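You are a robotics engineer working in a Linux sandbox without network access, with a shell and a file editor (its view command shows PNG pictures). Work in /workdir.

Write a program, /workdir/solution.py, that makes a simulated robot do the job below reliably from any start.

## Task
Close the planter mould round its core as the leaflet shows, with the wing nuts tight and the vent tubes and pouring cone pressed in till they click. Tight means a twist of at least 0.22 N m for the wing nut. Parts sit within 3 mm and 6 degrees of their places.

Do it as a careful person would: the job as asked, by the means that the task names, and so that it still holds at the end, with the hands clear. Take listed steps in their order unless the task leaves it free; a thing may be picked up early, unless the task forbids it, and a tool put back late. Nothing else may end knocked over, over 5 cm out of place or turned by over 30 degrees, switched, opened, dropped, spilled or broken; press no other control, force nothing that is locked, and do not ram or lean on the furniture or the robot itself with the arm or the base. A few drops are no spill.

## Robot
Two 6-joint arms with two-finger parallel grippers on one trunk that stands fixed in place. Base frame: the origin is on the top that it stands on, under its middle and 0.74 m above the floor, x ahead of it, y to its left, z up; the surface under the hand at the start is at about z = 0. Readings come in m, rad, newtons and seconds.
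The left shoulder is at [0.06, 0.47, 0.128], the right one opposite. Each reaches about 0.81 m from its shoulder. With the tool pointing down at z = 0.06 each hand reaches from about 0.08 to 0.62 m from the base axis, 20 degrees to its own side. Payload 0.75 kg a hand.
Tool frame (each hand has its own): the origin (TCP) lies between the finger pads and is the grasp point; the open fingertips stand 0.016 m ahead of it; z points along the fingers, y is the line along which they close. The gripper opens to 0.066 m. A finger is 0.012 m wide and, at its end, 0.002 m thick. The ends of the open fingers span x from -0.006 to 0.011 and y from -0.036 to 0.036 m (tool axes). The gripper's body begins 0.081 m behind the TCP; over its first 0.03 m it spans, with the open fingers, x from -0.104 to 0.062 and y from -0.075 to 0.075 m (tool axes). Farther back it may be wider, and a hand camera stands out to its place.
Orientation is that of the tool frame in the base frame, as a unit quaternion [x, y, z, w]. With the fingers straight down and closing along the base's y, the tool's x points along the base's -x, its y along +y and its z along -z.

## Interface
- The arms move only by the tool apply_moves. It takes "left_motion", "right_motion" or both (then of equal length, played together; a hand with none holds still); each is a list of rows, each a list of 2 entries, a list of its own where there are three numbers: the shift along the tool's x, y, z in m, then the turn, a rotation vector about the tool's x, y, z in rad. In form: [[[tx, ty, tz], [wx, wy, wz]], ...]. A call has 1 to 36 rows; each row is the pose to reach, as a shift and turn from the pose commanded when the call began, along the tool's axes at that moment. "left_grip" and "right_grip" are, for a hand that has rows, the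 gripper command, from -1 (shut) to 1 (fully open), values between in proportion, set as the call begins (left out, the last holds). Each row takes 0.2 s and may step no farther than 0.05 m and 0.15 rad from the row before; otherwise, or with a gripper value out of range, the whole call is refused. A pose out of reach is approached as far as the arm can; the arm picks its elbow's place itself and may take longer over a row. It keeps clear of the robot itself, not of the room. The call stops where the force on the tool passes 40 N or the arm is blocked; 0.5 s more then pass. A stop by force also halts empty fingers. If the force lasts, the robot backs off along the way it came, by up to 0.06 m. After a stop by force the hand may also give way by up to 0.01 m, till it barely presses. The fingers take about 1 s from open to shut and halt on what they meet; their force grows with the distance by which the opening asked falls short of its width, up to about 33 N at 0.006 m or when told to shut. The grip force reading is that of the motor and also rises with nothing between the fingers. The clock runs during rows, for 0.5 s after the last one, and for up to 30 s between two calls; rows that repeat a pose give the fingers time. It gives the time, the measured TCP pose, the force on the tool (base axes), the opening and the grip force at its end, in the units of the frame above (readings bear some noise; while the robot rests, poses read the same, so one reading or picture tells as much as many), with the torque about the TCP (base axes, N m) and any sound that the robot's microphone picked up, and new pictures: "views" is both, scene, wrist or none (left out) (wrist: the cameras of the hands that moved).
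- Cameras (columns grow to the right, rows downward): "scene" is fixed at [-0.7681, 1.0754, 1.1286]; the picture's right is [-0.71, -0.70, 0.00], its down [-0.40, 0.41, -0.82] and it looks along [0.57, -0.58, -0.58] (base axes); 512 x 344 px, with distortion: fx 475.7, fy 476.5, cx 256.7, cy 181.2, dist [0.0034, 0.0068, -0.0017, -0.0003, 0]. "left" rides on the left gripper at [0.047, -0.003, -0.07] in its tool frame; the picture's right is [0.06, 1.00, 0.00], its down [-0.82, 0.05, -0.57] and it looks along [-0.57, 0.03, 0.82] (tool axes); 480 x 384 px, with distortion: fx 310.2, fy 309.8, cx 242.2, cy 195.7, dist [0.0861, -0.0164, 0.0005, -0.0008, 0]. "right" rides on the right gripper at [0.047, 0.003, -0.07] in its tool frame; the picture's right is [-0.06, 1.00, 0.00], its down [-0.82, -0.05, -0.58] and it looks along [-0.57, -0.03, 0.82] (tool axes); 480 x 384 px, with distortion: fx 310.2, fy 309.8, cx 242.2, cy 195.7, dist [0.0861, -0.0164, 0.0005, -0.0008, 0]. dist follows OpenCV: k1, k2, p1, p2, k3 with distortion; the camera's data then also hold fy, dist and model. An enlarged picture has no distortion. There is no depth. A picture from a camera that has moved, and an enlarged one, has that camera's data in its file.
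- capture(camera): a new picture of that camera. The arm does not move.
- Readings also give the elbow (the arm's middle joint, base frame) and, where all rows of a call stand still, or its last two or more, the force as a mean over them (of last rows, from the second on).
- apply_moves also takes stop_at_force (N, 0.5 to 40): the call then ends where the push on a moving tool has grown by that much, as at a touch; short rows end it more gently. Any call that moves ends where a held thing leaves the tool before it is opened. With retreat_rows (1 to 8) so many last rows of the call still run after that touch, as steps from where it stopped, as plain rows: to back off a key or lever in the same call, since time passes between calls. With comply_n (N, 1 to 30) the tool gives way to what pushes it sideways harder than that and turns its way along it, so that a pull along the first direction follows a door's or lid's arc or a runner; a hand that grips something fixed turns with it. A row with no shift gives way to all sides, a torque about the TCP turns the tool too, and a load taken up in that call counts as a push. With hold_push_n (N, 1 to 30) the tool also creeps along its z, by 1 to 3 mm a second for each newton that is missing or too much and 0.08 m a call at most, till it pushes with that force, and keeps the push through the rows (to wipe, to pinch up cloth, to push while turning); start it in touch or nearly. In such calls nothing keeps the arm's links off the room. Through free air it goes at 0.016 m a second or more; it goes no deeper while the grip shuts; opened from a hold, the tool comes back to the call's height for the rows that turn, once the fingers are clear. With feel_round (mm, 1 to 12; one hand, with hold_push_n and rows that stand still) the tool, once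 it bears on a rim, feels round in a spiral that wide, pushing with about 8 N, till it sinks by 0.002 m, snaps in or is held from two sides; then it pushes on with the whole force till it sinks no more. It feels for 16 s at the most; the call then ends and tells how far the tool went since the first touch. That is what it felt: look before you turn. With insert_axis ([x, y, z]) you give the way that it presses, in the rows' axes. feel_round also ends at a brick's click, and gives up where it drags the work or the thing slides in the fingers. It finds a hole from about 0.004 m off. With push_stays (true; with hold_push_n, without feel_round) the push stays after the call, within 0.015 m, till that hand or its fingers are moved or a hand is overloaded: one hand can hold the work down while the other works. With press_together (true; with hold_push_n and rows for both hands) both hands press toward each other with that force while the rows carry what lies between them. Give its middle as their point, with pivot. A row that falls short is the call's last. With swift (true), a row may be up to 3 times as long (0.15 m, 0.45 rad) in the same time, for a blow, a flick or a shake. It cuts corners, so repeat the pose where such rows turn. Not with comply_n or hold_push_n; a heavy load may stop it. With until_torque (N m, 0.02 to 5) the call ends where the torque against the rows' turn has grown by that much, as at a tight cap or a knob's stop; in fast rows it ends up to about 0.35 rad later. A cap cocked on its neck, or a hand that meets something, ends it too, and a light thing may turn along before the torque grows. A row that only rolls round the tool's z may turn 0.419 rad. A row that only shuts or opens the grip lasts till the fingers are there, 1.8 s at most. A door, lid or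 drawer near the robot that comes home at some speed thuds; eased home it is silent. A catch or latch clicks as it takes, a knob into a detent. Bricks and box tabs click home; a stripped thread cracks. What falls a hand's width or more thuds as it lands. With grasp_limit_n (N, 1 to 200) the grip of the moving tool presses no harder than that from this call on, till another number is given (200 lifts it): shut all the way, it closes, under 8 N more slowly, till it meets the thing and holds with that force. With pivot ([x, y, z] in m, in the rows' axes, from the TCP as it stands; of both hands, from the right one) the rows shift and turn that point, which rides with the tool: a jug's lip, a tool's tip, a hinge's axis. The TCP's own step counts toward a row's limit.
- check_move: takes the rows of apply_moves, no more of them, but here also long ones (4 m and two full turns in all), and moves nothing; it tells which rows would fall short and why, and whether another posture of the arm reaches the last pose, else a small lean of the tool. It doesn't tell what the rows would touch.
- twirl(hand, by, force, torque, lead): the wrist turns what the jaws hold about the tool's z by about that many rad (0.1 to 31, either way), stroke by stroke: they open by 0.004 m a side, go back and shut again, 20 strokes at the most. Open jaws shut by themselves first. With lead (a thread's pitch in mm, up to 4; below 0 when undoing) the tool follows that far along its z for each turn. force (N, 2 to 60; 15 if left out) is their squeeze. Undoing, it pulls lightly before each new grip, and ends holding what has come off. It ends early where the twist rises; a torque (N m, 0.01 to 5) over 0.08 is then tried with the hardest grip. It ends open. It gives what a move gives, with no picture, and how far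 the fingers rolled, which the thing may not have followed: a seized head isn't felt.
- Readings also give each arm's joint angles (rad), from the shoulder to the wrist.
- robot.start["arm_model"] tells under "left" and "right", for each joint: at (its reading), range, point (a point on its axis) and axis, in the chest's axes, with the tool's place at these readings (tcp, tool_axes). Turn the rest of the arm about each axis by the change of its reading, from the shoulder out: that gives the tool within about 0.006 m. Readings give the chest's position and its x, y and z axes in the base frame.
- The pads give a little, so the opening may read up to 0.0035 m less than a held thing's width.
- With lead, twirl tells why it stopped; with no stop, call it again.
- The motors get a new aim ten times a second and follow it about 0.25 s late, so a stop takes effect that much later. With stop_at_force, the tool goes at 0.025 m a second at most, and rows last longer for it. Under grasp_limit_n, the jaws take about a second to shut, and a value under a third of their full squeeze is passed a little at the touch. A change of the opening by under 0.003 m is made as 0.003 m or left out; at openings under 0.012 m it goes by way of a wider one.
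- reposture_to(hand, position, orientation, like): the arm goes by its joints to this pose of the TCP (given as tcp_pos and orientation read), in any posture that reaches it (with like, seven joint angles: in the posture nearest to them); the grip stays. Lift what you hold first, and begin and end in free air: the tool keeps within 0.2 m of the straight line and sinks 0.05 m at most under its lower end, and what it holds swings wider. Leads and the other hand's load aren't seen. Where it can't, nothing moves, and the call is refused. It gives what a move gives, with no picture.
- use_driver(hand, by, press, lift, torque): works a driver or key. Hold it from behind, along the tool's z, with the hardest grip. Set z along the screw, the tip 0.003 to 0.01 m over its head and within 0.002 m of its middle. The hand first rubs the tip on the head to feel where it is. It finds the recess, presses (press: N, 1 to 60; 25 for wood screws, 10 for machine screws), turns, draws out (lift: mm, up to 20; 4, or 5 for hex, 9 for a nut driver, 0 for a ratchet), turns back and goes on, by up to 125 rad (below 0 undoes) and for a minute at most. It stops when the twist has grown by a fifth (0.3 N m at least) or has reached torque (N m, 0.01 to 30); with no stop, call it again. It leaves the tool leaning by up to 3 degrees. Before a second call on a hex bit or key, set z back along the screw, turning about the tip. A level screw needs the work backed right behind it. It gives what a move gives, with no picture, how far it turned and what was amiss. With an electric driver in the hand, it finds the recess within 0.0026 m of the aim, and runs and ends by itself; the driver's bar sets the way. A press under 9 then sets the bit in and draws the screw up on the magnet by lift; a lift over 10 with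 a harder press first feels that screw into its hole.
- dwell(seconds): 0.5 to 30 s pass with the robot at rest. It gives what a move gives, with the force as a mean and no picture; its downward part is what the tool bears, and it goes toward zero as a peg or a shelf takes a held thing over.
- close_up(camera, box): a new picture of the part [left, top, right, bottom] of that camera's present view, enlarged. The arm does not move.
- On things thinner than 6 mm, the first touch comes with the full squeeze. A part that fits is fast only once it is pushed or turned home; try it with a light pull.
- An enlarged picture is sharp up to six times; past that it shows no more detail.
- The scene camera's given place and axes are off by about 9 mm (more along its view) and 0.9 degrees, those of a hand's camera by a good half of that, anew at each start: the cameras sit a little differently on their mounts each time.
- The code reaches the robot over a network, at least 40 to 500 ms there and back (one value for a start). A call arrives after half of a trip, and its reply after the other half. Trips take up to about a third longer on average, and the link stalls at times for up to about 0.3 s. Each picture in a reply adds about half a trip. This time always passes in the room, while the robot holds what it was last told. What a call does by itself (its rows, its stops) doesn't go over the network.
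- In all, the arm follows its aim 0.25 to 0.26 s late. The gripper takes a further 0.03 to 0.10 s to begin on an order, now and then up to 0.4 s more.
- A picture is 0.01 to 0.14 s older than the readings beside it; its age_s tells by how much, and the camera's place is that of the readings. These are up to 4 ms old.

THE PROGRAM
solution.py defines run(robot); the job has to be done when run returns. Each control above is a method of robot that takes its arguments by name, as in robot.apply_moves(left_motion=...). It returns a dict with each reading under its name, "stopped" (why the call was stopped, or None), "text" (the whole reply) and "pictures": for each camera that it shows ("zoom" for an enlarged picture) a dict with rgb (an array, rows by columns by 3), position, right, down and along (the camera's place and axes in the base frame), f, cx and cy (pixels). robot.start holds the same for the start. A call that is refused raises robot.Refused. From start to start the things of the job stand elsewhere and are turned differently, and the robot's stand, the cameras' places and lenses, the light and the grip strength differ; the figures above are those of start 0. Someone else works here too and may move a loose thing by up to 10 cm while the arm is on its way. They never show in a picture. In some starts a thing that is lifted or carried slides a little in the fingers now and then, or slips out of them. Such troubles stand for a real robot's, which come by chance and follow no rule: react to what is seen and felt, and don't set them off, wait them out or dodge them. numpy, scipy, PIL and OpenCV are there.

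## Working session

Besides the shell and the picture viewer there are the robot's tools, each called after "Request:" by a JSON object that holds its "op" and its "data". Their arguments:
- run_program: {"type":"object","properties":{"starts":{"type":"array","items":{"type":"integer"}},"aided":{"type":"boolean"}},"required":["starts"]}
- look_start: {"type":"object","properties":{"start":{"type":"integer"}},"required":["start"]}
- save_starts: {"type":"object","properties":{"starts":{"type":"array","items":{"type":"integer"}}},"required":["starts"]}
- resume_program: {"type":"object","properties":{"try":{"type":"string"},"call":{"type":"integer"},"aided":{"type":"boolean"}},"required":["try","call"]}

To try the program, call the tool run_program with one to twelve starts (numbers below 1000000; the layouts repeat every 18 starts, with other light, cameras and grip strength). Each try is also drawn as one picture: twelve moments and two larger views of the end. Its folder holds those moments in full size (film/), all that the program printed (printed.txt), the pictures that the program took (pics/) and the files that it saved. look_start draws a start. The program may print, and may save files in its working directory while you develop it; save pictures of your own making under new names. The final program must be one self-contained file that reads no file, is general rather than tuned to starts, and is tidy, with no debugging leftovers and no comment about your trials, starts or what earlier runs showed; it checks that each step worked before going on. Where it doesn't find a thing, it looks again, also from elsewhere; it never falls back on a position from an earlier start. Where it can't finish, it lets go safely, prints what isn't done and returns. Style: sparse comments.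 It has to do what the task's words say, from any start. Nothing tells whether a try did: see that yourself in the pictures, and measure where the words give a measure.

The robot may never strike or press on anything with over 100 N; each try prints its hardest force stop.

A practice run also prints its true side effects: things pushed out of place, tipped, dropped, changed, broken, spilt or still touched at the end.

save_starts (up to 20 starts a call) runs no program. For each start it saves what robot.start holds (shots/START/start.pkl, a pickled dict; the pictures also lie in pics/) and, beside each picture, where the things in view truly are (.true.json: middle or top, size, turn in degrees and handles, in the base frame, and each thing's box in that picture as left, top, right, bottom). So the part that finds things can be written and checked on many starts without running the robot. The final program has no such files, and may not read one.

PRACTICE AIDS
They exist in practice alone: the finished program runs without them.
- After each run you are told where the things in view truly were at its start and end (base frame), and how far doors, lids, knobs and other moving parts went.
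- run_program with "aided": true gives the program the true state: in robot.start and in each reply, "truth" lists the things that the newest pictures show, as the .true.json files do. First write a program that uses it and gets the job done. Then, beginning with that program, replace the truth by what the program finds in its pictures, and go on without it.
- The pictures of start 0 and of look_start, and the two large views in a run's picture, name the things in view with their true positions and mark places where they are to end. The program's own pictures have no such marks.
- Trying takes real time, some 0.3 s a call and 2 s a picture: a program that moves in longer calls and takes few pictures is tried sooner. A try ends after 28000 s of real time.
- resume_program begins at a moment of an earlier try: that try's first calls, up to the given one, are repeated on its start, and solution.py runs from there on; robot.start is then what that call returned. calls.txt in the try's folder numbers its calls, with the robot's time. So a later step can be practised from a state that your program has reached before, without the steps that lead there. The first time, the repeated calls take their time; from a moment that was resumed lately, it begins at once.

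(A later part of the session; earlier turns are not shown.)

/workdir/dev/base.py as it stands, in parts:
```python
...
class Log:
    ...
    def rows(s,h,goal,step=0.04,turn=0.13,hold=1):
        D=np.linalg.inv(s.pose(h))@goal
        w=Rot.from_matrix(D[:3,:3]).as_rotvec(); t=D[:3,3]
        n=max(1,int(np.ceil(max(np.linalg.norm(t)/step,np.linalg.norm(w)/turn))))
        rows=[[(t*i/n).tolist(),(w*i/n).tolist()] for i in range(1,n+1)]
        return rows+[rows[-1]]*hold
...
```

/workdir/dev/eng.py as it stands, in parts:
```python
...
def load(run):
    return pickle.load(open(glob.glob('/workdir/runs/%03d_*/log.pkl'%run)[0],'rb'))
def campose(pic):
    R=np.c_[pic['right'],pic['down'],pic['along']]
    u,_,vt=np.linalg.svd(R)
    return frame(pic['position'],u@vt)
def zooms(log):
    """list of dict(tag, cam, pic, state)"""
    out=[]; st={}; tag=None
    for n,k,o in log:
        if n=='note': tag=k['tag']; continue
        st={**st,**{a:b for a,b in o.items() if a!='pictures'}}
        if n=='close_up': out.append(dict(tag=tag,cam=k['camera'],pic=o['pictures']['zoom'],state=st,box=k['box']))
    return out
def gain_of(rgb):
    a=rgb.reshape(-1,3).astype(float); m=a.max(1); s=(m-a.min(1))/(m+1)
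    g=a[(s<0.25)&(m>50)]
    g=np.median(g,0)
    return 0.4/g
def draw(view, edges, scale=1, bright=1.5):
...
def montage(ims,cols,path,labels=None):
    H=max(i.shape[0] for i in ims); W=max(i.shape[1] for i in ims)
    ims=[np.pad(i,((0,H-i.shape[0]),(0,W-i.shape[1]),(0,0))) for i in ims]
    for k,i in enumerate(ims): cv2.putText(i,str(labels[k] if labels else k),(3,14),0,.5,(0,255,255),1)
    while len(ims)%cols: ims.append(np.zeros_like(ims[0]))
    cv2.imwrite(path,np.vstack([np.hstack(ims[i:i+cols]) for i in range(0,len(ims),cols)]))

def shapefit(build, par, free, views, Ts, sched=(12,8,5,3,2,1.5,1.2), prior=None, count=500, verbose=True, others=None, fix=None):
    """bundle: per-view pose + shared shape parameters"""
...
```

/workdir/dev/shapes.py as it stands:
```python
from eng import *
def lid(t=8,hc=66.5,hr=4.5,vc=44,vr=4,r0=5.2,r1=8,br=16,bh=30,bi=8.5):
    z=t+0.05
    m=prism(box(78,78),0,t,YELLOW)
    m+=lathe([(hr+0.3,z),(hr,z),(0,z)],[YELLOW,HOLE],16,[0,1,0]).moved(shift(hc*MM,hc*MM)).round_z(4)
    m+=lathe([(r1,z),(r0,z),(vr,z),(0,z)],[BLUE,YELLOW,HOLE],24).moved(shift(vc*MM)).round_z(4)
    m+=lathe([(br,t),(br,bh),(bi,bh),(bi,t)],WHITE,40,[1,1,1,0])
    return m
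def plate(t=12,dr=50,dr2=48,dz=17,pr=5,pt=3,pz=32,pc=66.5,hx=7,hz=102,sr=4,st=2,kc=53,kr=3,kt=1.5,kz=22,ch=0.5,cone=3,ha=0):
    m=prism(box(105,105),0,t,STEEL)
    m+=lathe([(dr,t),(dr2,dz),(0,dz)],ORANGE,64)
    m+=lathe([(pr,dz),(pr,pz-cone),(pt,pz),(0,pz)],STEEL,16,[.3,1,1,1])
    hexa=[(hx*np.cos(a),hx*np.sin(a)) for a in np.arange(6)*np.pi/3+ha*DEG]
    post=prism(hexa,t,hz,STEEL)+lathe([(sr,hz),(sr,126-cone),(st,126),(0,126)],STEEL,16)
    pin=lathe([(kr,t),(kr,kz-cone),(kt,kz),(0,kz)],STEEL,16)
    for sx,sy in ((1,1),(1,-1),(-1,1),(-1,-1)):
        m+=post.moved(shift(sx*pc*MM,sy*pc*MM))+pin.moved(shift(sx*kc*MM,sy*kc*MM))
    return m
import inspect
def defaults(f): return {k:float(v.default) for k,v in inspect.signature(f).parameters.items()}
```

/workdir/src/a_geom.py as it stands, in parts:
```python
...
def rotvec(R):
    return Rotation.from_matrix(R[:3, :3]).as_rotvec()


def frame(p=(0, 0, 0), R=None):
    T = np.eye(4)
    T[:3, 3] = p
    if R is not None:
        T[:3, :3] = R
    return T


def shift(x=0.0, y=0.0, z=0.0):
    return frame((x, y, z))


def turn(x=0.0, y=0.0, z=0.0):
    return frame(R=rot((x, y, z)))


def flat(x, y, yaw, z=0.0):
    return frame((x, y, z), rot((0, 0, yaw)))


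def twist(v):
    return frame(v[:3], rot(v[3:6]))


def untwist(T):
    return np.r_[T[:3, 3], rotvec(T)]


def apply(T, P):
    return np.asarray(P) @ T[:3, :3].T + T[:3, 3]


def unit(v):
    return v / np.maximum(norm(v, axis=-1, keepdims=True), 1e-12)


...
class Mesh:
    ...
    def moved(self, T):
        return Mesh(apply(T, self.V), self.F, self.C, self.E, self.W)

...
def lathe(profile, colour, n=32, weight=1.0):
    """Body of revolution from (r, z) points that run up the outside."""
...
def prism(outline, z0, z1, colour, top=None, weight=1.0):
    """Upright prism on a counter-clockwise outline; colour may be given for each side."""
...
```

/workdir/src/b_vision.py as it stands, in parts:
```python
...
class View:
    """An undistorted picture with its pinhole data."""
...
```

View /workdir/tmp/a.png

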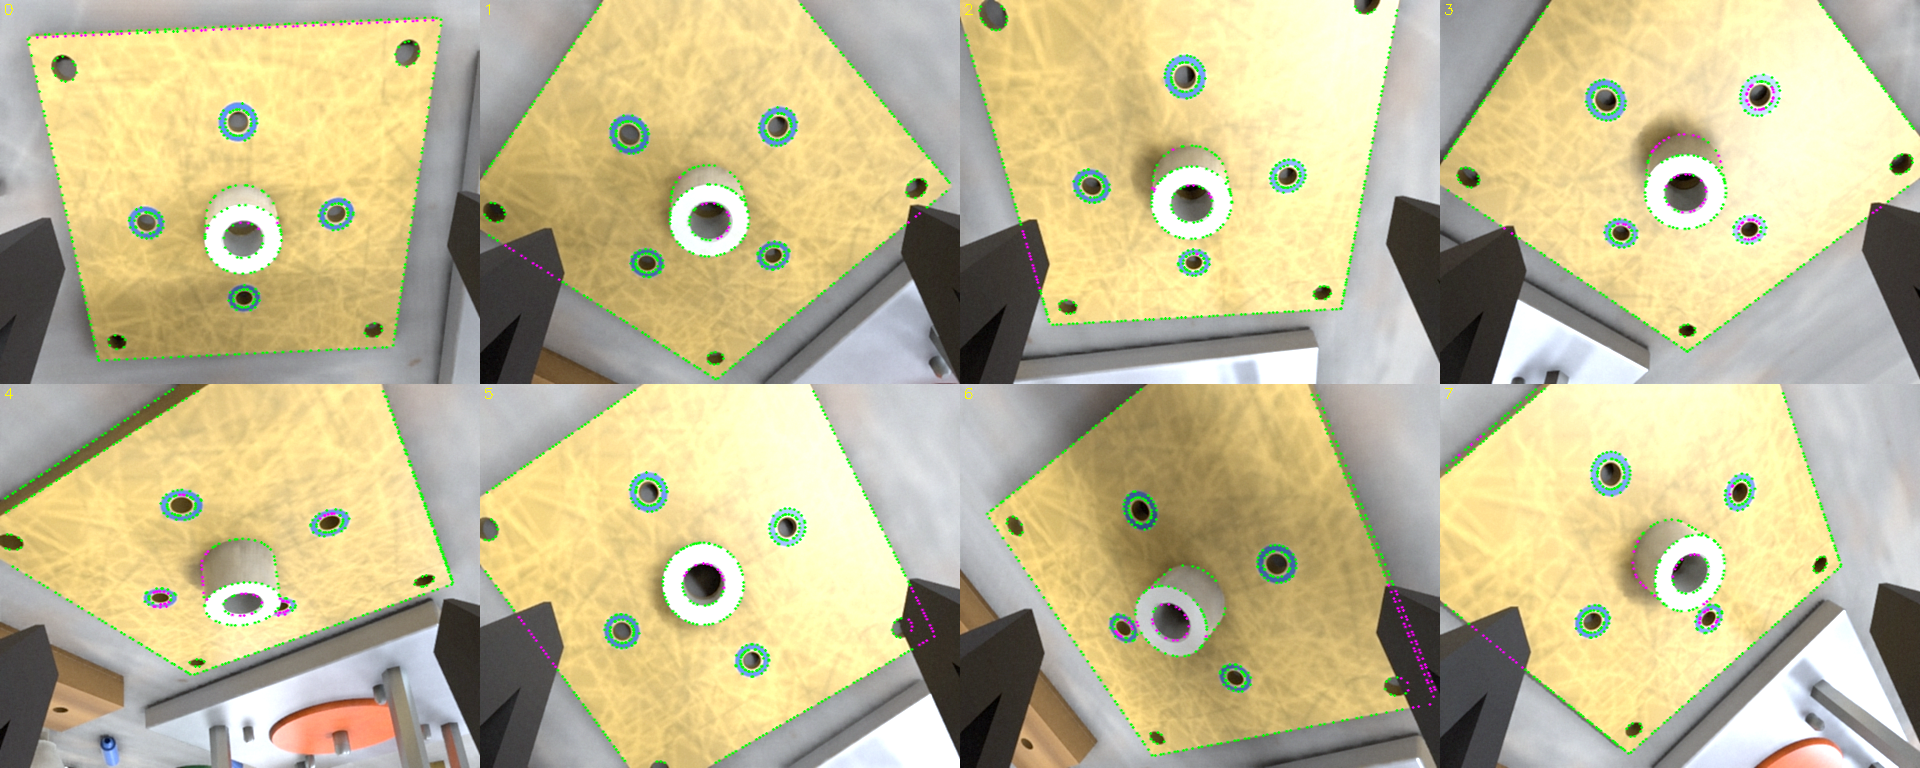

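```bash
cd /workdir/dev; cat > fit_plate.py <<'EOF'
from shapes import *
Z=zooms(load(5)); Z=Z[:16]+Z[27:]
gs={z['cam']:gain_of(z['pic']['rgb']) for z in (Z[0],Z[16])}
views=[View(z['pic'],gs[z['cam']]*0.85) for z in Z]
W=flat(.31,.008,0)
Ts=[inv(campose(z['pic']))@W for z in Z]
disc=lambda: lathe([(50,12),(48,17),(0,17)],ORANGE,64)
_,Ts,es=shapefit(disc,{},[],views,Ts,sched=(25,20,14,10,7),prior=[.02,.02,.02,.01,.01,.01],verbose=False)
par=defaults(plate)
par,Ts,es=shapefit(plate,par,[],views,Ts,sched=(14,10,7,5))
par,Ts,es=shapefit(plate,par,list(par),views,Ts,sched=(7,5,5,3,3,2,1.5,1.2))
montage([draw(v,[e],bright=1.1) for v,e in zip(views,es)][4:12],4,'/workdir/tmp/a.png')
for z,T in zip(Z,Ts):
    D=inv(campose(z['pic']))@W@inv(T); u=untwist(D); print(u[:3]*1e3,u[3:]/DEG)
pickle.dump([(z['state'],campose(z['pic']),T) for z,T in zip(Z,Ts)],open('/workdir/tmp/plateposes.pkl','wb'))
EOF
time python3 fit_plate.py
```

```text
{}
quality [0.86 0.84 0.85 0.86 0.86 0.86 0.87 0.85 0.76 0.85 0.83 0.86 0.85 0.86 0.86 0.86 0.83 0.84 0.84 0.87 0.87 0.82 0.87 0.86 0.8  0.82 0.85 0.84 0.83 0.86 0.84 0.84] rms [3.16 2.96 3.01 3.01 2.9  2.92 2.97 2.25 2.98 3.16 2.79 2.8  3.03 3.03 2.99 2.96 3.02 3.09 3.14 2.99 2.83 3.   2.93 2.35 2.57 3.46 2.72 2.66 3.09 2.99 3.   3.08]
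{'t': '15.98+-0.10', 'dr': '54.68+-0.03', 'dr2': '52.87+-0.03', 'dz': '21.51+-0.11', 'pr': '3.58+-0.21', 'pt': '4.29+-0.08', 'pz': '38.88+-0.22', 'pc': '67.14+-0.02', 'hx': '7.52+-0.01', 'hz': '106.97+-0.10', 'sr': '3.83+-0.03', 'st': '1.83+-0.04', 'kc': '51.46+-0.04', 'kr': '3.77+-0.05', 'kt': '1.88+-0.06', 'kz': '27.46+-0.17', 'ch': '0.50+-1.00', 'cone': '4.48+-0.20', 'ha': '-10.70+-0.19'}
quality [0.78 0.73 0.78 0.81 0.8  0.77 0.8  0.73 0.74 0.76 0.73 0.77 0.77 0.79 0.78 0.78 0.78 0.72 0.74 0.8  0.77 0.72 0.79 0.73 0.72 0.73 0.76 0.7  0.73 0.79 0.76 0.77] rms [0.69 0.77 0.67 0.7  0.71 0.77 0.69 0.77 0.8  0.65 0.75 0.79 0.66 0.64 0.64 0.66 0.71 0.72 0.75 0.75 0.76 0.77 0.71 0.85 0.9  0.77 0.71 0.79 0.72 0.74 0.73 0.7 ]
[-3.7004 -1.7684  3.1063] [2.0143 0.8628 0.4138]
[-3.5464 -4.9152  3.0222] [1.5408 1.4235 1.908 ]
[-2.8075 -5.3537  3.6511] [0.2415 1.9141 2.4444]
[-3.2031 -6.0492  4.2952] [-1.24    1.8696  2.3241]
[-3.8276 -7.2407  4.7617] [-2.2223  1.3282  1.3427]
[-4.5906 -7.2177  4.5861] [-2.2916  1.2095  0.8941]
[-3.1097 -5.8118  4.5412] [-1.2774  1.8211  2.37  ]
[-1.2837 -6.1983  1.9147] [0.1823 0.1254 3.6913]
[-2.2391 -7.2126 -0.5771] [ 0.2186 -1.4015  3.4822]
[-5.1573 -5.0759  4.2066] [0.2061 2.1993 1.6468]
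[-1.5072 -6.9889  5.5281] [1.1535 1.8849 1.957 ]
[-4.8442 -4.3479  0.8947] [-1.0803  2.1748  2.6251]
[-3.1425 -5.726   3.6724] [0.2013 1.9263 2.5614]
[-3.6754 -5.3579  2.658 ] [0.1635 2.1431 1.3942]
[-4.4286 -2.7318  3.6423] [2.2405 0.6773 0.8267]
[-4.151  -2.2662  3.5896] [2.2626 0.5833 0.6631]
[ 3.1764  3.4022 -1.9732] [ 1.3709 -0.002  -2.5117]
[ 3.5525  0.4625 -2.0418] [ 0.6857 -0.3916 -3.2429]
[ 2.5652 -0.1579 -2.1308] [-0.1656 -0.3467 -3.3714]
[ 1.3359 -1.3354 -2.0249] [-1.013   0.0592 -3.0261]
[ 1.8352 -3.0326 -1.4928] [-1.6348  0.383  -2.4976]
[ 0.6274 -2.2032 -2.6723] [-1.4589  1.0373 -1.9816]
[ 1.9045 -1.4292 -1.8967] [-1.0145 -0.0053 -3.049 ]
[ 3.8432 -0.2156 -2.3927] [-0.1705  0.1435 -3.811 ]
[ 3.6189 -1.0417 -2.5212] [-0.1988  0.9852 -3.8494]
[ 4.5959 -0.7887 -1.8644] [-0.3129 -0.6937 -2.9061]
[ 2.9886  0.2673 -2.4544] [-0.7504 -0.4626 -3.1178]
[ 2.8456 -0.9844 -1.474 ] [ 0.3337 -0.427  -3.1393]
[ 2.759  -0.4539 -2.0839] [-0.1738 -0.3614 -3.3691]
[ 2.5179  0.7519 -3.715 ] [-0.0849 -0.2732 -2.9592]
[ 3.0542  3.0854 -2.0874] [ 1.4351  0.0556 -2.7617]
[ 1.7732  3.5279 -2.1165] [ 1.4117  0.349  -2.3075]
real	0m10.862s
user	0m11.204s
sys	0m0.261s
```

View /workdir/tmp/a.png

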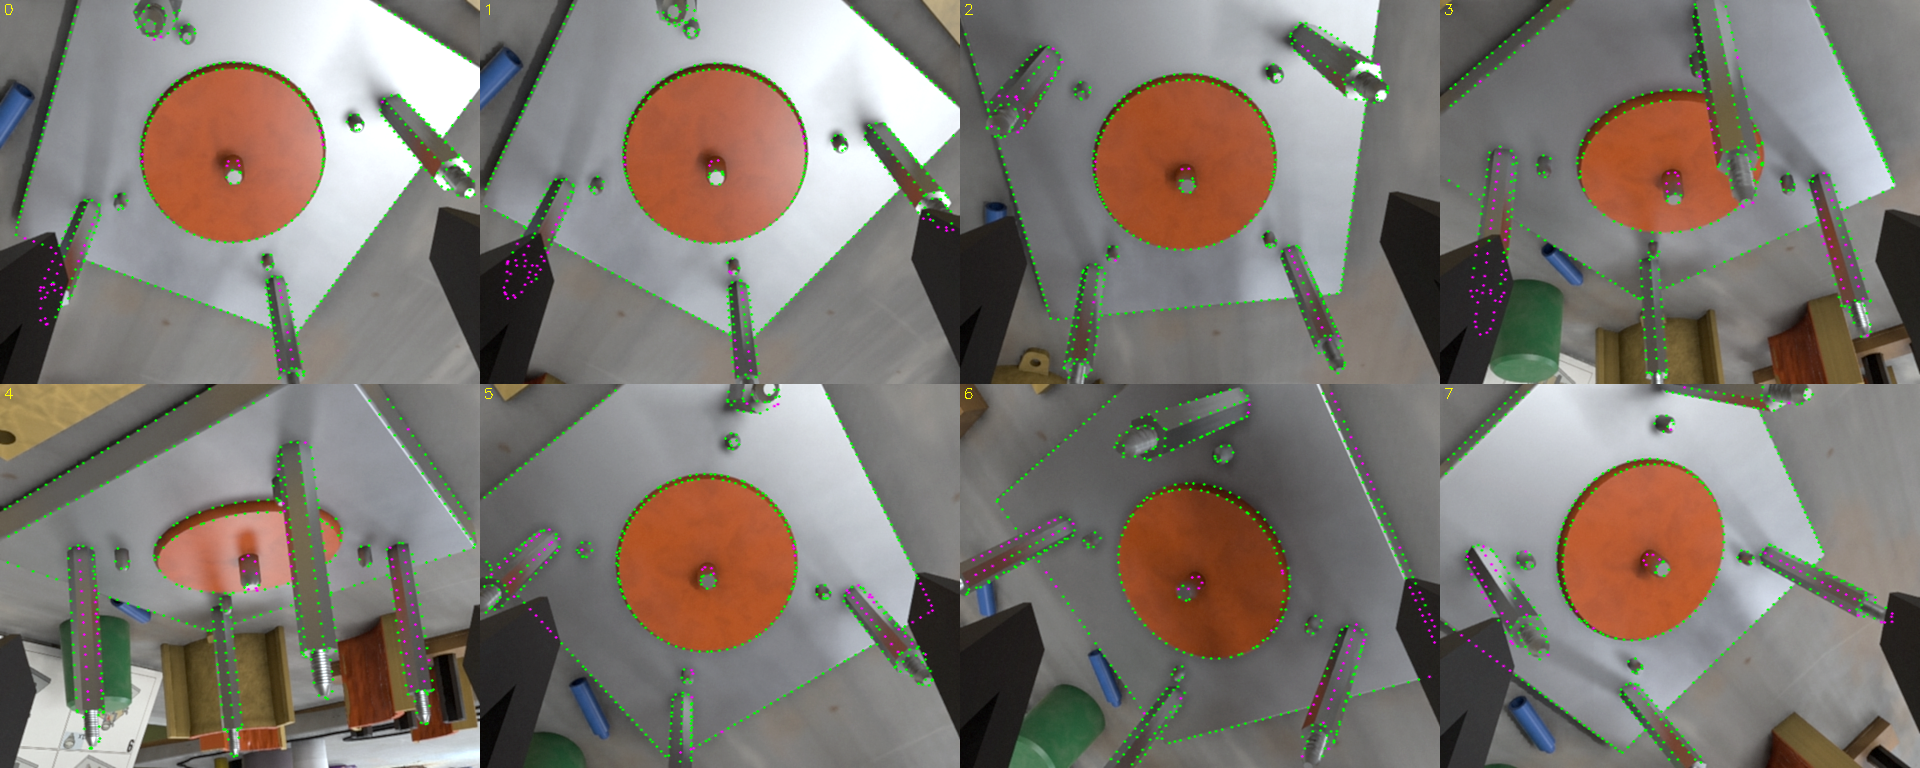

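```bash
cd /workdir/dev; cat >> shapes.py <<'EOF'
def plate(t=16,dr=54.1,dr2=52.3,dz=21.5,pr=5.5,pt=3.6,pz=38.5,pc=66.47,hx=7.5,hz=106,sr=3.8,st=1.8,kc=51,kr=3.7,kt=1.8,kz=27.3,hw=104,cone=4,c2=4,c3=4,h0=0,h1=0,h2=0,h3=0,sz=126):
    m=lathe([(105*2**.5,0),(105*2**.5,t-(105-hw)),(hw*2**.5,t),(0,t)],STEEL,4,[1,0,1,0]).moved(turn(z=np.pi/4))
    m+=lathe([(dr,t),(dr2,dz),(0,dz)],ORANGE,64)
    m+=lathe([(pr,dz),(pr,pz-c2),(pt,pz),(0,pz)],STEEL,16,[1,1,1,1])
    pin=lathe([(kr,t),(kr,kz-c3),(kt,kz),(0,kz)],STEEL,16)
    for (sx,sy),ha in zip(((1,1),(1,-1),(-1,1),(-1,-1)),(h0,h1,h2,h3)):
        hexa=[(hx*np.cos(a),hx*np.sin(a)) for a in np.arange(6)*np.pi/3+ha*10*DEG]
        post=prism(hexa,t,hz,STEEL)+lathe([(sr,hz),(sr,sz-cone),(st,sz),(0,sz)],STEEL,16)
        m+=post.moved(shift(sx*pc*MM,sy*pc*MM))+pin.moved(shift(sx*kc*MM,sy*kc*MM))
    return m
EOF
cat > fit_plate2.py <<'EOF'
from shapes import *
Z=zooms(load(5)); Z=Z[:16]+Z[27:]
gs={z['cam']:gain_of(z['pic']['rgb']) for z in (Z[0],Z[16])}
views=[View(z['pic'],gs[z['cam']]*0.85) for z in Z]
T0=[x[2] for x in pickle.load(open('/workdir/tmp/plateposes.pkl','rb'))]
for h in (0,-3):
    par=defaults(plate); par.update(h0=h,h1=h,h2=h,h3=h)
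    par,Ts,es=shapefit(plate,par,[k for k in par if k not in('pc','sz')],views,T0,sched=(4,3,2,2,1.5,1.2,1,1),count=800)
pickle.dump([(z['state'],campose(z['pic']),T) for z,T in zip(Z,Ts)],open('/workdir/tmp/plateposes2.pkl','wb'))
EOF
time python3 fit_plate2.py
cat > kin0.py <<'EOF'
from eng import *
from scipy.optimize import least_squares
log=load(5); AM=log[0][2]['arm_model']
J=[0,1,3,4,5,6]
class Kin:
    def __init__(s,m):
        s.at=np.array(m['at'])[J]; s.pt=np.array(m['point'])[J]+[0,0,.128]; s.ax=unit(np.array(m['axis'])[J])
        R=np.array(m['tool_axes']).T; u,_,vt=np.linalg.svd(R)
        s.T0=frame(np.array(m['tcp'])+[0,0,.128],u@vt)
    def fk(s,q,full=False):
        M=np.eye(4); P=[];A=[]
        for a,p,d in zip(s.ax,s.pt,q-s.at):
            P.append(apply(M,p)); A.append(M[:3,:3]@a)
            R=rot(a*d); M=M@frame(p-R@p,R)
        return (M@s.T0,np.array(P),np.array(A)) if full else M@s.T0
def pose(st,h): return frame(st[h+'_tcp_pos'],Rotation.from_quat(st[h+'_orientation']).as_matrix())
if __name__=='__main__':
  PP=pickle.load(open('/workdir/tmp/plateposes2.pkl','rb')); LP=pickle.load(open('/workdir/tmp/lidposes.pkl','rb'))
  for h,data in (('right',[(d,0) for d in PP[:16]]+[(d,1) for d in LP]),('left',[(d,0) for d in PP[16:]])):
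    K=Kin(AM[h]); rows=[]
    for (st,C,T),o in data:
        q=np.array(st[h+'_joint angles'])[J]; Tt=pose(st,h)
        rows.append((q,Tt,C,T,o,st))
    print('fk err',np.abs([untwist(inv(K.fk(q))@Tt) for q,Tt,*_ in rows]).max(0))
    X0=np.mean([untwist(inv(Tt)@C) for q,Tt,C,*_ in rows],0); print('cam',X0, np.std([untwist(inv(Tt)@C) for q,Tt,C,*_ in rows],0)); X0=twist(X0)
    def grav(q):
        Tt,P,A=K.fk(q,True)
        pts=[(P[1]+P[2])/2,(P[2]+P[3])/2,(P[3]+P[4])/2,(P[4]+P[5])/2,apply(Tt,[-0.01,0,-0.11])]; ms=[0.8,0.32,0.41,0.11,0.7]
        return np.array([sum(A[j]@np.cross(pts[k]-P[j],[0,0,-9.81*ms[k]]) for k in range(max(j-1,0),5)) for j in range(6)])
    G=[grav(r[0]) for r in rows]
    for mode in ('off','off+grav','off+grav+sign'):
        def res(x,show=False):
            out=[]
            for (q,Tt,C,T,o,st),g in zip(rows,G):
                dq=x[:6]+(x[18:24]*g if 'grav' in mode else 0)+(x[24:30]*np.tanh(g/0.05) if 'sign' in mode else 0)
                cam=K.fk(q+dq)@inv(K.fk(q))@C@twist(x[6:12])
                W=flat(.31+x[12],.008+x[13],x[14]) if o==0 else flat(.265+x[15],-.198+x[16],-94*DEG+x[17])
                u=untwist(inv(W)@cam@T); out.append(np.r_[u[:3]*1e3,u[3:]/DEG*3])
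                if show: print(u[:3]*1e3,u[3:]/DEG,q,g)
            return np.r_[np.concatenate(out),x[:6]/.1,x[6:9]/.02,x[9:12]/.03,x[12:18]/[.0005,.0005,.01,.0005,.0005,.01],x[18:]/.1]
        s=least_squares(res,np.zeros(30)); x=s.x
        r=s.fun[:6*len(rows)].reshape(-1,6)
        print(h,mode,'rms',np.sqrt((r**2).mean(0))/[1,1,1,3,3,3]); print(' off',x[:6]/DEG,'cam',x[6:9]*1e3,x[9:12]/DEG,'obj',x[12:18]*1e3,'\n grav',x[18:24]/DEG,'sign',x[24:]/DEG)
    res(x,True)
EOF
python3 kin0.py
```

```text
{'t': '17.51+-0.07', 'dr': '54.16+-0.02', 'dr2': '52.34+-0.02', 'dz': '23.01+-0.08', 'pr': '3.39+-0.11', 'pt': '4.24+-0.06', 'pz': '40.51+-0.16', 'hx': '7.46+-0.01', 'hz': '107.66+-0.08', 'sr': '3.87+-0.02', 'st': '1.81+-0.03', 'kc': '50.92+-0.02', 'kr': '3.84+-0.03', 'kt': '1.93+-0.04', 'kz': '29.54+-0.13', 'hw': '104.02+-0.02', 'cone': '4.34+-0.16', 'c2': '3.82+-0.81', 'c3': '2.56+-0.20', 'h0': '-1.45+-0.03', 'h1': '1.47+-0.02', 'h2': '1.55+-0.02', 'h3': '-1.52+-0.02'}
quality [0.81 0.75 0.82 0.84 0.82 0.79 0.84 0.75 0.82 0.8  0.76 0.81 0.81 0.82 0.81 0.79 0.81 0.74 0.77 0.82 0.82 0.75 0.83 0.73 0.76 0.77 0.78 0.75 0.75 0.77 0.79 0.8 ] rms [0.44 0.49 0.4  0.42 0.49 0.53 0.43 0.53 0.5  0.47 0.48 0.48 0.43 0.47 0.43 0.44 0.46 0.54 0.51 0.5  0.56 0.56 0.49 0.54 0.55 0.53 0.54 0.55 0.51 0.57 0.49 0.48]
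{'t': '17.53+-0.07', 'dr': '54.15+-0.02', 'dr2': '52.34+-0.02', 'dz': '23.02+-0.08', 'pr': '3.40+-0.11', 'pt': '4.25+-0.06', 'pz': '40.48+-0.16', 'hx': '7.47+-0.01', 'hz': '107.66+-0.08', 'sr': '3.88+-0.02', 'st': '1.80+-0.03', 'kc': '50.92+-0.02', 'kr': '3.84+-0.03', 'kt': '1.90+-0.04', 'kz': '29.53+-0.13', 'hw': '104.02+-0.02', 'cone': '4.42+-0.16', 'c2': '3.96+-0.80', 'c3': '2.59+-0.20', 'h0': '-1.46+-0.03', 'h1': '-4.53+-0.02', 'h2': '-4.45+-0.02', 'h3': '-1.53+-0.02'}
quality [0.81 0.75 0.82 0.84 0.82 0.79 0.84 0.75 0.82 0.8  0.76 0.81 0.81 0.82 0.81 0.8  0.81 0.74 0.77 0.83 0.82 0.75 0.83 0.73 0.76 0.76 0.77 0.74 0.75 0.78 0.78 0.8 ] rms [0.44 0.49 0.4  0.42 0.5  0.52 0.42 0.52 0.51 0.45 0.48 0.48 0.43 0.47 0.42 0.42 0.46 0.54 0.51 0.49 0.55 0.57 0.49 0.56 0.55 0.53 0.54 0.56 0.51 0.54 0.49 0.47]
fk err [0.0006 0.0007 0.0007 0.003  0.0027 0.0026]
cam [ 0.0475  0.0024 -0.0703 -0.4689 -0.4987  1.5758] [0.0004 0.0003 0.0002 0.0012 0.001  0.001 ]
right off rms [0.2974 0.3367 0.3834 0.1336 0.0951 0.0369]
 off [-0.9404  0.0988  0.1143  2.7748 -0.0166  0.4316] cam [-3.4505 -4.2867  4.5471] [-0.2394  0.3364  0.2461] obj [ 0.5248  0.2487  1.5386 -0.2728  0.5076  2.7956] 
 grav [0. 0. 0. 0. 0. 0.] sign [0. 0. 0. 0. 0. 0.]
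right off+grav rms [0.2692 0.3569 0.3398 0.1099 0.0838 0.0373]
 off [-0.9392 -0.2519  0.4255  2.7723 -0.0919  0.4473] cam [-3.4234 -4.2691  4.769 ] [-0.2132  0.3373  0.235 ] obj [ 0.4128  0.0331  1.4056 -0.4111  0.3287  2.6914] 
 grav [-0.      0.0328 -0.0404  0.0315  0.2517 -0.5122] sign [0. 0. 0. 0. 0. 0.]
right off+grav+sign rms [0.2682 0.3569 0.3375 0.1094 0.0841 0.0383]
 off [-0.9401 -0.1208  0.2158  2.775  -0.1054  0.4491] cam [-3.4286 -4.2503  4.7083] [-0.2074  0.3372  0.2312] obj [ 0.4102  0.0332  1.4244 -0.4065  0.3286  2.6735] 
 grav [-0.      0.0318 -0.0404  0.0885  0.1944 -0.0125] sign [ 0.     -0.1208  0.2158 -0.0161  0.012  -0.0672]
[-0.264  -0.8516 -0.5519] [-0.0284  0.1037 -0.1057] [ 1.208  0.747  0.229 -0.017  2.176  1.199] [ 0.      7.797   3.0848  0.0611  0.0181 -0.001 ]
[ 0.2205 -0.0548  0.0535] [0.0032 0.0818 0.0034] [ 1.169  0.503  0.819 -0.002  1.834  0.653] [ 0.      7.3806  3.6341  0.0418  0.045  -0.0007]
[ 0.2915 -0.1288  0.2124] [0.0462 0.0875 0.0101] [1.094 0.435 0.895 0.003 1.815 0.042] [0.     7.0977 3.6627 0.001  0.0664 0.0002]
[ 0.2038 -0.0206  0.078 ] [0.03   0.0517 0.0225] [ 1.023  0.447  0.855  0.002  1.829 -0.548] [ 0.      7.1272  3.636  -0.0356  0.0658 -0.0003]
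[0.2466 0.3575 0.0101] [ 0.1051  0.0181 -0.0086] [ 0.97   0.663  0.496  0.003  1.979 -1.124] [ 0.      7.8344  3.4257 -0.0583  0.0322 -0.0001]
[ 0.0389  0.0184 -0.3771] [ 0.1222  0.0005 -0.0169] [ 0.969  0.777  0.286  0.002  2.075 -1.279] [ 0.      8.0708  3.2582 -0.0583  0.0223 -0.0002]
[ 0.2025 -0.3992 -0.1963] [0.0336 0.0266 0.0299] [ 1.011  0.482  0.848 -0.002  1.824 -0.565] [ 0.      7.2981  3.646  -0.0343  0.0497  0.0003]
[-0.2359 -0.4546  0.1438] [-0.0501  0.0392  0.0614] [ 1.124 -0.166  1.909 -0.038  0.96   0.086] [ 0.      4.171   3.9961  0.0251  0.3475 -0.0001]
[-0.2674  0.3195  0.3634] [-0.1326  0.0292  0.0201] [ 1.201 -0.653  2.562 -0.258  0.456  0.342] [ 0.      1.4467  4.0155  0.0784  0.4981 -0.0001]
[ 0.0362  0.2467 -0.096 ] [0.0686 0.1055 0.0246] [1.096 0.744 0.379 0.005 2.145 0.052] [ 0.      8.0233  3.3214  0.0006 -0.0167 -0.0001]
[0.2917 0.4011 0.3903] [0.1133 0.2136 0.0149] [ 1.443  0.588  0.805 -0.428  1.909  0.272] [ 0.      7.7022  3.5908  0.285  -0.0278 -0.0294]
[-0.4136  0.1938 -0.8703] [-0.0762 -0.0327  0.0609] [ 0.731  0.478  0.941  0.442  1.829 -0.213] [ 0.      7.2792  3.6452 -0.2952  0.0055  0.0296]
[0.1762 0.044  0.2252] [0.0352 0.09   0.0279] [ 1.091  0.435  0.925 -0.003  1.796  0.035] [ 0.      7.1152  3.6802  0.0045  0.059  -0.0002]
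[0.3812 0.0914 0.0859] [ 0.1205  0.1852 -0.063 ] [ 1.098  0.429  0.529 -0.003  2.168  0.052] [ 0.      6.5154  3.1086  0.0045  0.0792 -0.0001]
[0.4229 0.2857 0.3918] [-0.0435  0.0471 -0.0362] [ 1.215  0.74   0.358 -0.002  2.046  1.206] [ 0.      8.0081  3.32    0.0583  0.023  -0.0002]
[0.3098 0.082  0.0863] [-0.0221  0.0863 -0.0176] [ 1.215  0.771  0.298 -0.003  2.066  1.262] [0.     8.065  3.2721 0.0591 0.0255 0.0004]
[-0.1901  0.4453 -0.2146] [-0.0374 -0.0083 -0.0124] [ 1.065 -0.131  1.92   0.007  1.354  1.07 ] [0.     4.0256 3.6472 0.0545 0.0322 0.0001]
[ 0.2199 -0.1721  0.2271] [-0.0567 -0.0298  0.0108] [ 0.942 -0.138  2.014  0.002  1.269  0.161] [0.     3.9351 3.5973 0.0094 0.0656 0.0001]
[-0.0435 -0.383  -0.1009] [-0.0501  0.0699  0.0104] [ 0.848 -0.122  2.005  0.003  1.26  -0.724] [ 0.      4.0052  3.5745 -0.0449  0.0506  0.0002]
[ 0.1689 -0.1884 -0.0409] [-0.0523  0.0628 -0.0115] [ 0.81  -0.033  1.901  0.003  1.272 -1.552] [ 0.      4.4881  3.543  -0.0673  0.0024 -0.0001]
[-0.2152 -0.2367 -0.6917] [ 0.0383  0.0059 -0.0597] [ 0.698 -0.749  2.627  0.243  0.775 -0.483] [ 0.      0.8474  3.9053 -0.1274  0.355  -0.0004]
[ 0.0446 -0.0193  0.397 ] [-0.1     0.0817  0.0475] [ 0.944  0.227  1.587 -0.031  1.682 -0.103] [ 0.      5.8148  3.4245  0.0136 -0.1694  0.0004]
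[-0.4003  0.2409  0.5093] [-0.2598  0.1218  0.023 ] [ 1.365 -0.051  2.042 -0.433  1.323  0.457] [ 0.      4.1968  3.3553  0.2693 -0.0736 -0.0294]
[ 0.2171 -1.0613 -0.1483] [ 0.1145 -0.1006 -0.0413] [ 0.501  0.035  1.925  0.379  1.431 -0.648] [ 0.      4.6697  3.3364 -0.261  -0.1227  0.0293]
[-0.1545 -0.2348  0.1002] [-0.0753 -0.0361  0.0446] [ 1.011 -0.094  1.974  0.002  1.258  1.009] [0.     4.1595 3.5664 0.0543 0.0391 0.0003]
[-0.4688  0.0697  0.4552] [-0.1999 -0.0549  0.0232] [ 1.037  0.007  1.852 -0.005  1.292  1.824] [ 0.      4.701   3.5269  0.067  -0.0233 -0.0005]
[-0.3803 -0.1708  0.042 ] [-0.2878 -0.0659  0.0172] [0.995 0.079 1.759 0.005 1.302 2.553] [ 0.      5.0968  3.5156  0.0337 -0.0559 -0.0002]
fk err [0.0005 0.0006 0.0005 0.003  0.003  0.0021]
cam [ 0.0476 -0.0029 -0.0697 -0.4892 -0.4627  1.4613] [0.0002 0.0003 0.0007 0.0012 0.002  0.0016]
left off rms [0.2208 0.2083 0.3465 0.081  0.0987 0.0369]
 off [-0.5354 -0.361   0.2462  1.4915 -0.3079  2.1381] cam [ 3.3463 -0.3601  1.3342] [ 0.058  -0.4631 -0.5362] obj [ 0.0785 -0.1463  0.0315  0.      0.      0.    ] 
 grav [0. 0. 0. 0. 0. 0.] sign [0. 0. 0. 0. 0. 0.]
left off+grav rms [0.2057 0.2144 0.2858 0.0873 0.0977 0.0348]
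 off [-0.5326 -0.5987 -0.0207  1.4898 -0.2927  2.12  ] cam [ 3.3401 -0.4434  1.6362] [ 0.0695 -0.4523 -0.55  ] obj [ 0.0225 -0.0423 -0.0191  0.      0.      0.    ] 
 grav [ 0.      0.0267  0.0804  0.0408  0.1473 -0.0135] sign [0. 0. 0. 0. 0. 0.]
left off+grav+sign rms [0.2113 0.2059 0.2893 0.0852 0.0978 0.0355]
 off [-0.5328 -0.2895 -0.0073  1.4906 -0.2991  2.1222] cam [ 3.3332 -0.4622  1.5818] [ 0.0759 -0.4492 -0.5519] obj [ 0.0253 -0.0484  0.0716 -0.     -0.     -0.    ] 
 grav [-0.      0.0252  0.0761  0.0942  0.1171 -0.0001] sign [-0.     -0.2895 -0.0073 -0.0178  0.0091 -0.0053]
[ 0.0344 -0.1554  0.0078] [ 0.0355 -0.1026 -0.0186] [ 1.223  0.677  0.389 -0.014  2.094  1.211] [ 0.      7.7128  3.2527  0.0635  0.0122 -0.0015]
[0.0098 0.2117 0.2702] [ 0.0898 -0.0201  0.0255] [1.157 0.438 0.915 0.    1.799 0.641] [ 0.      7.1115  3.6639  0.0399  0.0484 -0.0004]
[-0.0432  0.2191  0.0139] [0.0356 0.0063 0.0378] [1.072 0.36  1.016 0.005 1.768 0.024] [ 0.      6.7718  3.7002 -0.002   0.0673  0.0003]
[-0.0803 -0.0743  0.0765] [ 0.0393  0.0084 -0.0276] [ 1.007  0.382  0.96  -0.002  1.792 -0.569] [ 0.      6.8491  3.6695 -0.0351  0.063  -0.0004]
[ 0.5026 -0.0893  0.4919] [ 0.1359 -0.2243  0.0322] [ 0.956  0.56   0.684  0.002  1.894 -1.141] [ 0.      7.5306  3.5378 -0.0606  0.0309 -0.0002]
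[-0.1572 -0.0778 -0.392 ] [ 0.1859  0.0796 -0.0614] [ 0.944  0.775  0.298  0.002  2.066 -1.515] [ 0.      8.0635  3.2587 -0.0615  0.0053 -0.0002]
[-0.1056 -0.1218  0.2021] [ 0.0606 -0.0401 -0.0093] [ 0.995  0.426  0.925 -0.002  1.805 -0.583] [ 0.      7.0526  3.6616 -0.036   0.0477  0.0004]
[ 0.1329 -0.1193 -0.3019] [-0.093   0.0432 -0.0339] [ 1.103 -0.215  1.963 -0.028  0.955  0.063] [ 0.      3.8813  3.9932  0.018   0.3478 -0.0002]
[0.0721 0.1977 0.0831] [-0.0401  0.0723 -0.0455] [ 1.157 -0.726  2.602 -0.18   0.482  0.241] [ 0.      1.1124  4.0565  0.0582  0.5126 -0.0003]
[0.2179 0.0803 0.1761] [ 0.1016 -0.0756  0.0525] [1.087 0.759 0.351 0.003 2.183 0.038] [ 0.      8.0348  3.2833  0.0004 -0.0334 -0.0002]
[ 0.0675 -0.0865  0.5438] [ 0.049  -0.1877  0.0643] [ 0.71   0.468  1.     0.424  1.817 -0.248] [ 0.      7.2333  3.6466 -0.2893 -0.0214  0.0294]
[ 0.2063  0.1698 -0.4939] [0.0468 0.0583 0.0251] [ 1.45   0.463  0.965 -0.429  1.855  0.295] [ 0.      7.1899  3.6262  0.2912 -0.0182 -0.0294]
[-0.1008  0.1255  0.0721] [ 0.0446  0.0085 -0.0017] [ 1.079  0.372  1.019 -0.002  1.765  0.044] [ 0.      6.8331  3.7025  0.004   0.0591 -0.0002]
[-0.5285 -0.6304 -0.2435] [-0.1242 -0.014  -0.0361] [1.079 0.326 0.737 0.003 2.077 0.035] [0.     6.2072 3.3055 0.0002 0.0699 0.0002]
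[-0.0921  0.1295 -0.1331] [ 0.0594 -0.106   0.0033] [ 1.196  0.557  0.661 -0.002  1.909  1.185] [0.     7.491  3.5109 0.0609 0.0361 0.0009]
[-0.0345  0.0279 -0.2694] [-0.0339 -0.1445 -0.0051] [ 1.196  0.791  0.243 -0.002  2.098  1.471] [0.     8.0523 3.1956 0.0598 0.0137 0.0007]
real	0m16.135s
user	0m16.348s
sys	0m0.182s
```

```bash
cd /workdir/dev; cat > servo0.py <<'EOF'
from kin0 import *
def ik(K,T,q):
    q=q.copy()
    for i in range(30):
        M,P,A=K.fk(q,True)
        e=np.r_[T[:3,3]-M[:3,3],rotvec(T[:3,:3]@M[:3,:3].T)]
        Jm=np.c_[np.cross(A,M[:3,3]-P),A].T
        q+=np.linalg.solve(Jm.T@Jm+1e-8*np.eye(6),Jm.T@e)
    return q
if __name__=='__main__':
  log=load(6); 
  for h in ('right',):
    K=Kin(log[0][2]['arm_model'][h])
    C=pose(log[0][2],h); qp=np.array(log[0][2][h+'_joint angles'])[J]
    for n,k,o in log:
        if n=='apply_moves' and h+'_motion' in k:
            r=k[h+'_motion'][-1]; C=C@twist(np.r_[r[0],r[1]])
            q=np.array(o[h+'_joint angles'])[J]
            qc=ik(K,C,q)
            print(np.round((qc-q)*1e3,1),'moved',np.round((q-qp)*1e3),'q',np.round(q[1:3],2), o['text'].split('\n')[0] if not o['text'].startswith('time') else ''); qp=q
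  print([l for n,k,o in load(5) if n=='apply_moves' for l in o['text'].split('\n') if not l.startswith(('left_','right_','chest','time','left j','right j'))])
EOF
python3 servo0.py
```

```text
[ 3.6 -2.2  2.7  6.2  2.2  4.6] moved [ 586. -415.  278.   -8.  110.  579.] q [-0.38  1.88] 
[ -7.5   6.7  -3.7  13.6  -8.2 -12.6] moved [-155.  497.   98.    3. -587. -152.] q [0.11 1.98] 
[-6.   4.8 -2.8 12.4 -8.6 -8.1] moved [-14.   6.  -2.   9. -10. -19.] q [0.12 1.98] 
[ 5.7  3.   0.4  3.1 -5.1  0. ] moved [   8.  275. -370.  -19.  436.   23.] q [0.39 1.61] 
[ 5.3  2.9  6.9  6.3 -2.7 -1. ] moved [11.  0. -2. -9.  0.  7.] q [0.39 1.61] 
[ -6.1  -8.6   8.5  19.   -3.3 -22.9] moved [ -51. -612.  829.  132. -979. -140.] q [-0.22  2.44] 
[ -7.8  -7.2   7.1  13.9  -1.7 -20.1] moved [-10. -11.   5.  11.  -4. -21.] q [-0.23  2.44] 
[ -4.4  10.3 -10.4   5.9   3.4  -5.9] moved [ -306.   184.  -200.   433.   365. -1349.] q [-0.04  2.24] 
[ -2.4  10.5 -10.4   5.7   0.5  -0.5] moved [  0.  15. -14.   0.   4.   2.] q [-0.03  2.23] 
[ 4.9  7.2 -6.5  6.7 -3.1 -8.8] moved [ 320.  171. -283. -552.  190. -100.] q [0.14 1.95] 
[ 6.7  5.7 -2.2  6.5 -3.3 -3.9] moved [  9.   0.   0.   2.  -4. -12.] q [0.14 1.95] 
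[ -0.2   9.3 -10.8   2.5   1.2   1.9] moved [-306.  110.  -99.  419.  208. -487.] q [0.25 1.85] 
[-4.9  8.2 -7.7 -0.  -3.7  6.2] moved [ -5.   4. -11.   0.   7.   0.] q [0.26 1.84] 
[ 4.3  6.5 -9.2 15.9 -1.6 -6.5] moved [ 635. -339.  461. -979. -497. 3556.] q [-0.08  2.3 ] 
[  2.6   0.9  -5.4  18.5  -8.2 -18.8] moved [14.  0. -4. 17.  8.  1.] q [-0.08  2.29] 
[-2.2  5.6 -9.8  7.7  5.4  9.1] moved [-288.  218. -335.  553.  269.   93.] q [0.13 1.96] 
[-5.2  3.4 -9.1  7.5  2.9  2.4] moved [-5.  4. -3. -8.  4. 31.] q [0.14 1.96] 
[  3.3 -11.9   8.8  10.5   2.8 -12.3] moved [   28.  -306.   379.    -7.   -75. -1525.] q [-0.17  2.33] 
[  5.   -8.6   7.1  10.6   4.3 -11.7] moved [  2. -20.  19.   7.   0. -19.] q [-0.19  2.35] 
[ -2.3  11.1 -10.5   6.6   5.    9.8] moved [ -51.  274. -271.   70.  342.  188.] q [0.09 2.08] 
[-4.3  9.5 -9.7  7.6  2.1  0.5] moved [ -7.  19. -21.   0.   7.  28.] q [0.1  2.06] 
[ -6.1  -2.9   3.8  12.1   3.7 -14.5] moved [   37.  -259.   259.   -74.  -353. -1501.] q [-0.15  2.32] 
[ -6.3  -4.9   7.7  12.4   3.7 -10.8] moved [ -2. -12.   8.   0.   5. -16.] q [-0.17  2.33] 
[ -7.4   3.5 -17.4  19.3   4.7  -7.4] moved [ 618.   21. -558.   -7.  547. 1896.] q [-0.14  1.77] 
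[ -0.2 -16.   13.4  20.  -16.3   5.2] moved [  136.   862. -1086.     7.   223.   134.] q [0.72 0.68] 
[  1.  -31.6   2.5  21.2  -2.3   4.2] moved [  2. -14.  75.   2. -54.   4.] q [0.7  0.76] 
[  0.7 -21.8  -0.4  27.8  -3.2 -20.6] moved [  29. -609. 1019. -120. -853. -423.] q [0.09 1.78] 
[ -2.5 -13.4  -0.1  30.3  -3.4 -26.3] moved [  0.   0.   0.   0.  -4. -10.] q [0.09 1.78] 
[ -2.9 -16.6   5.6  32.    1.6 -16.8] moved [ -214.  -187.   528.  1026.  -571. -1362.] q [-0.09  2.31] 
[  0.8 -16.1   4.5  18.8   0.5  -2.6] moved [ -2. -10.  10. -33. -15.  42.] q [-0.1   2.32] 
[  2.8  -0.1 -20.3  16.9  10.1  -6.4] moved [  115.   771. -1473.  -878.  1380.   651.] q [0.67 0.84] 
[  2.5   3.  -21.3  20.8   7.3  -8.9] moved [  7.  14. -30.   2.  16.  -8.] q [0.68 0.81] 
['right hand out of reach, approached as far as the arm can: row 10 (row 10: joint 5 at its end (1 is at the shoulder); short by 0.024 m and 0.0 rad)', 'right hand out of reach, approached as far as the arm can: row 2 (row 2: the arm is stretched; short by 0.006 m and 0.052 rad)', 'right hand out of reach, approached as far as the arm can: row 8 (row 8: the arm is stretched; short by 0.025 m and 0.105 rad)', 'right hand out of reach, approached as far as the arm can: row 1 (row 1: the arm is stretched; short by 0.005 m and 0.052 rad)', 'left hand out of reach, approached as far as the arm can: row 4 (row 4: the arm is stretched; short by 0.005 m and 0.052 rad)', 'left hand out of reach, approached as far as the arm can: row 8 (row 8: joint 5 at its end (1 is at the shoulder); short by 0.018 m and 0.07 rad)', 'left hand out of reach, approached as far as the arm can: row 3 (row 3: the arm is stretched; short by 0.006 m and 0.052 rad)']
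```

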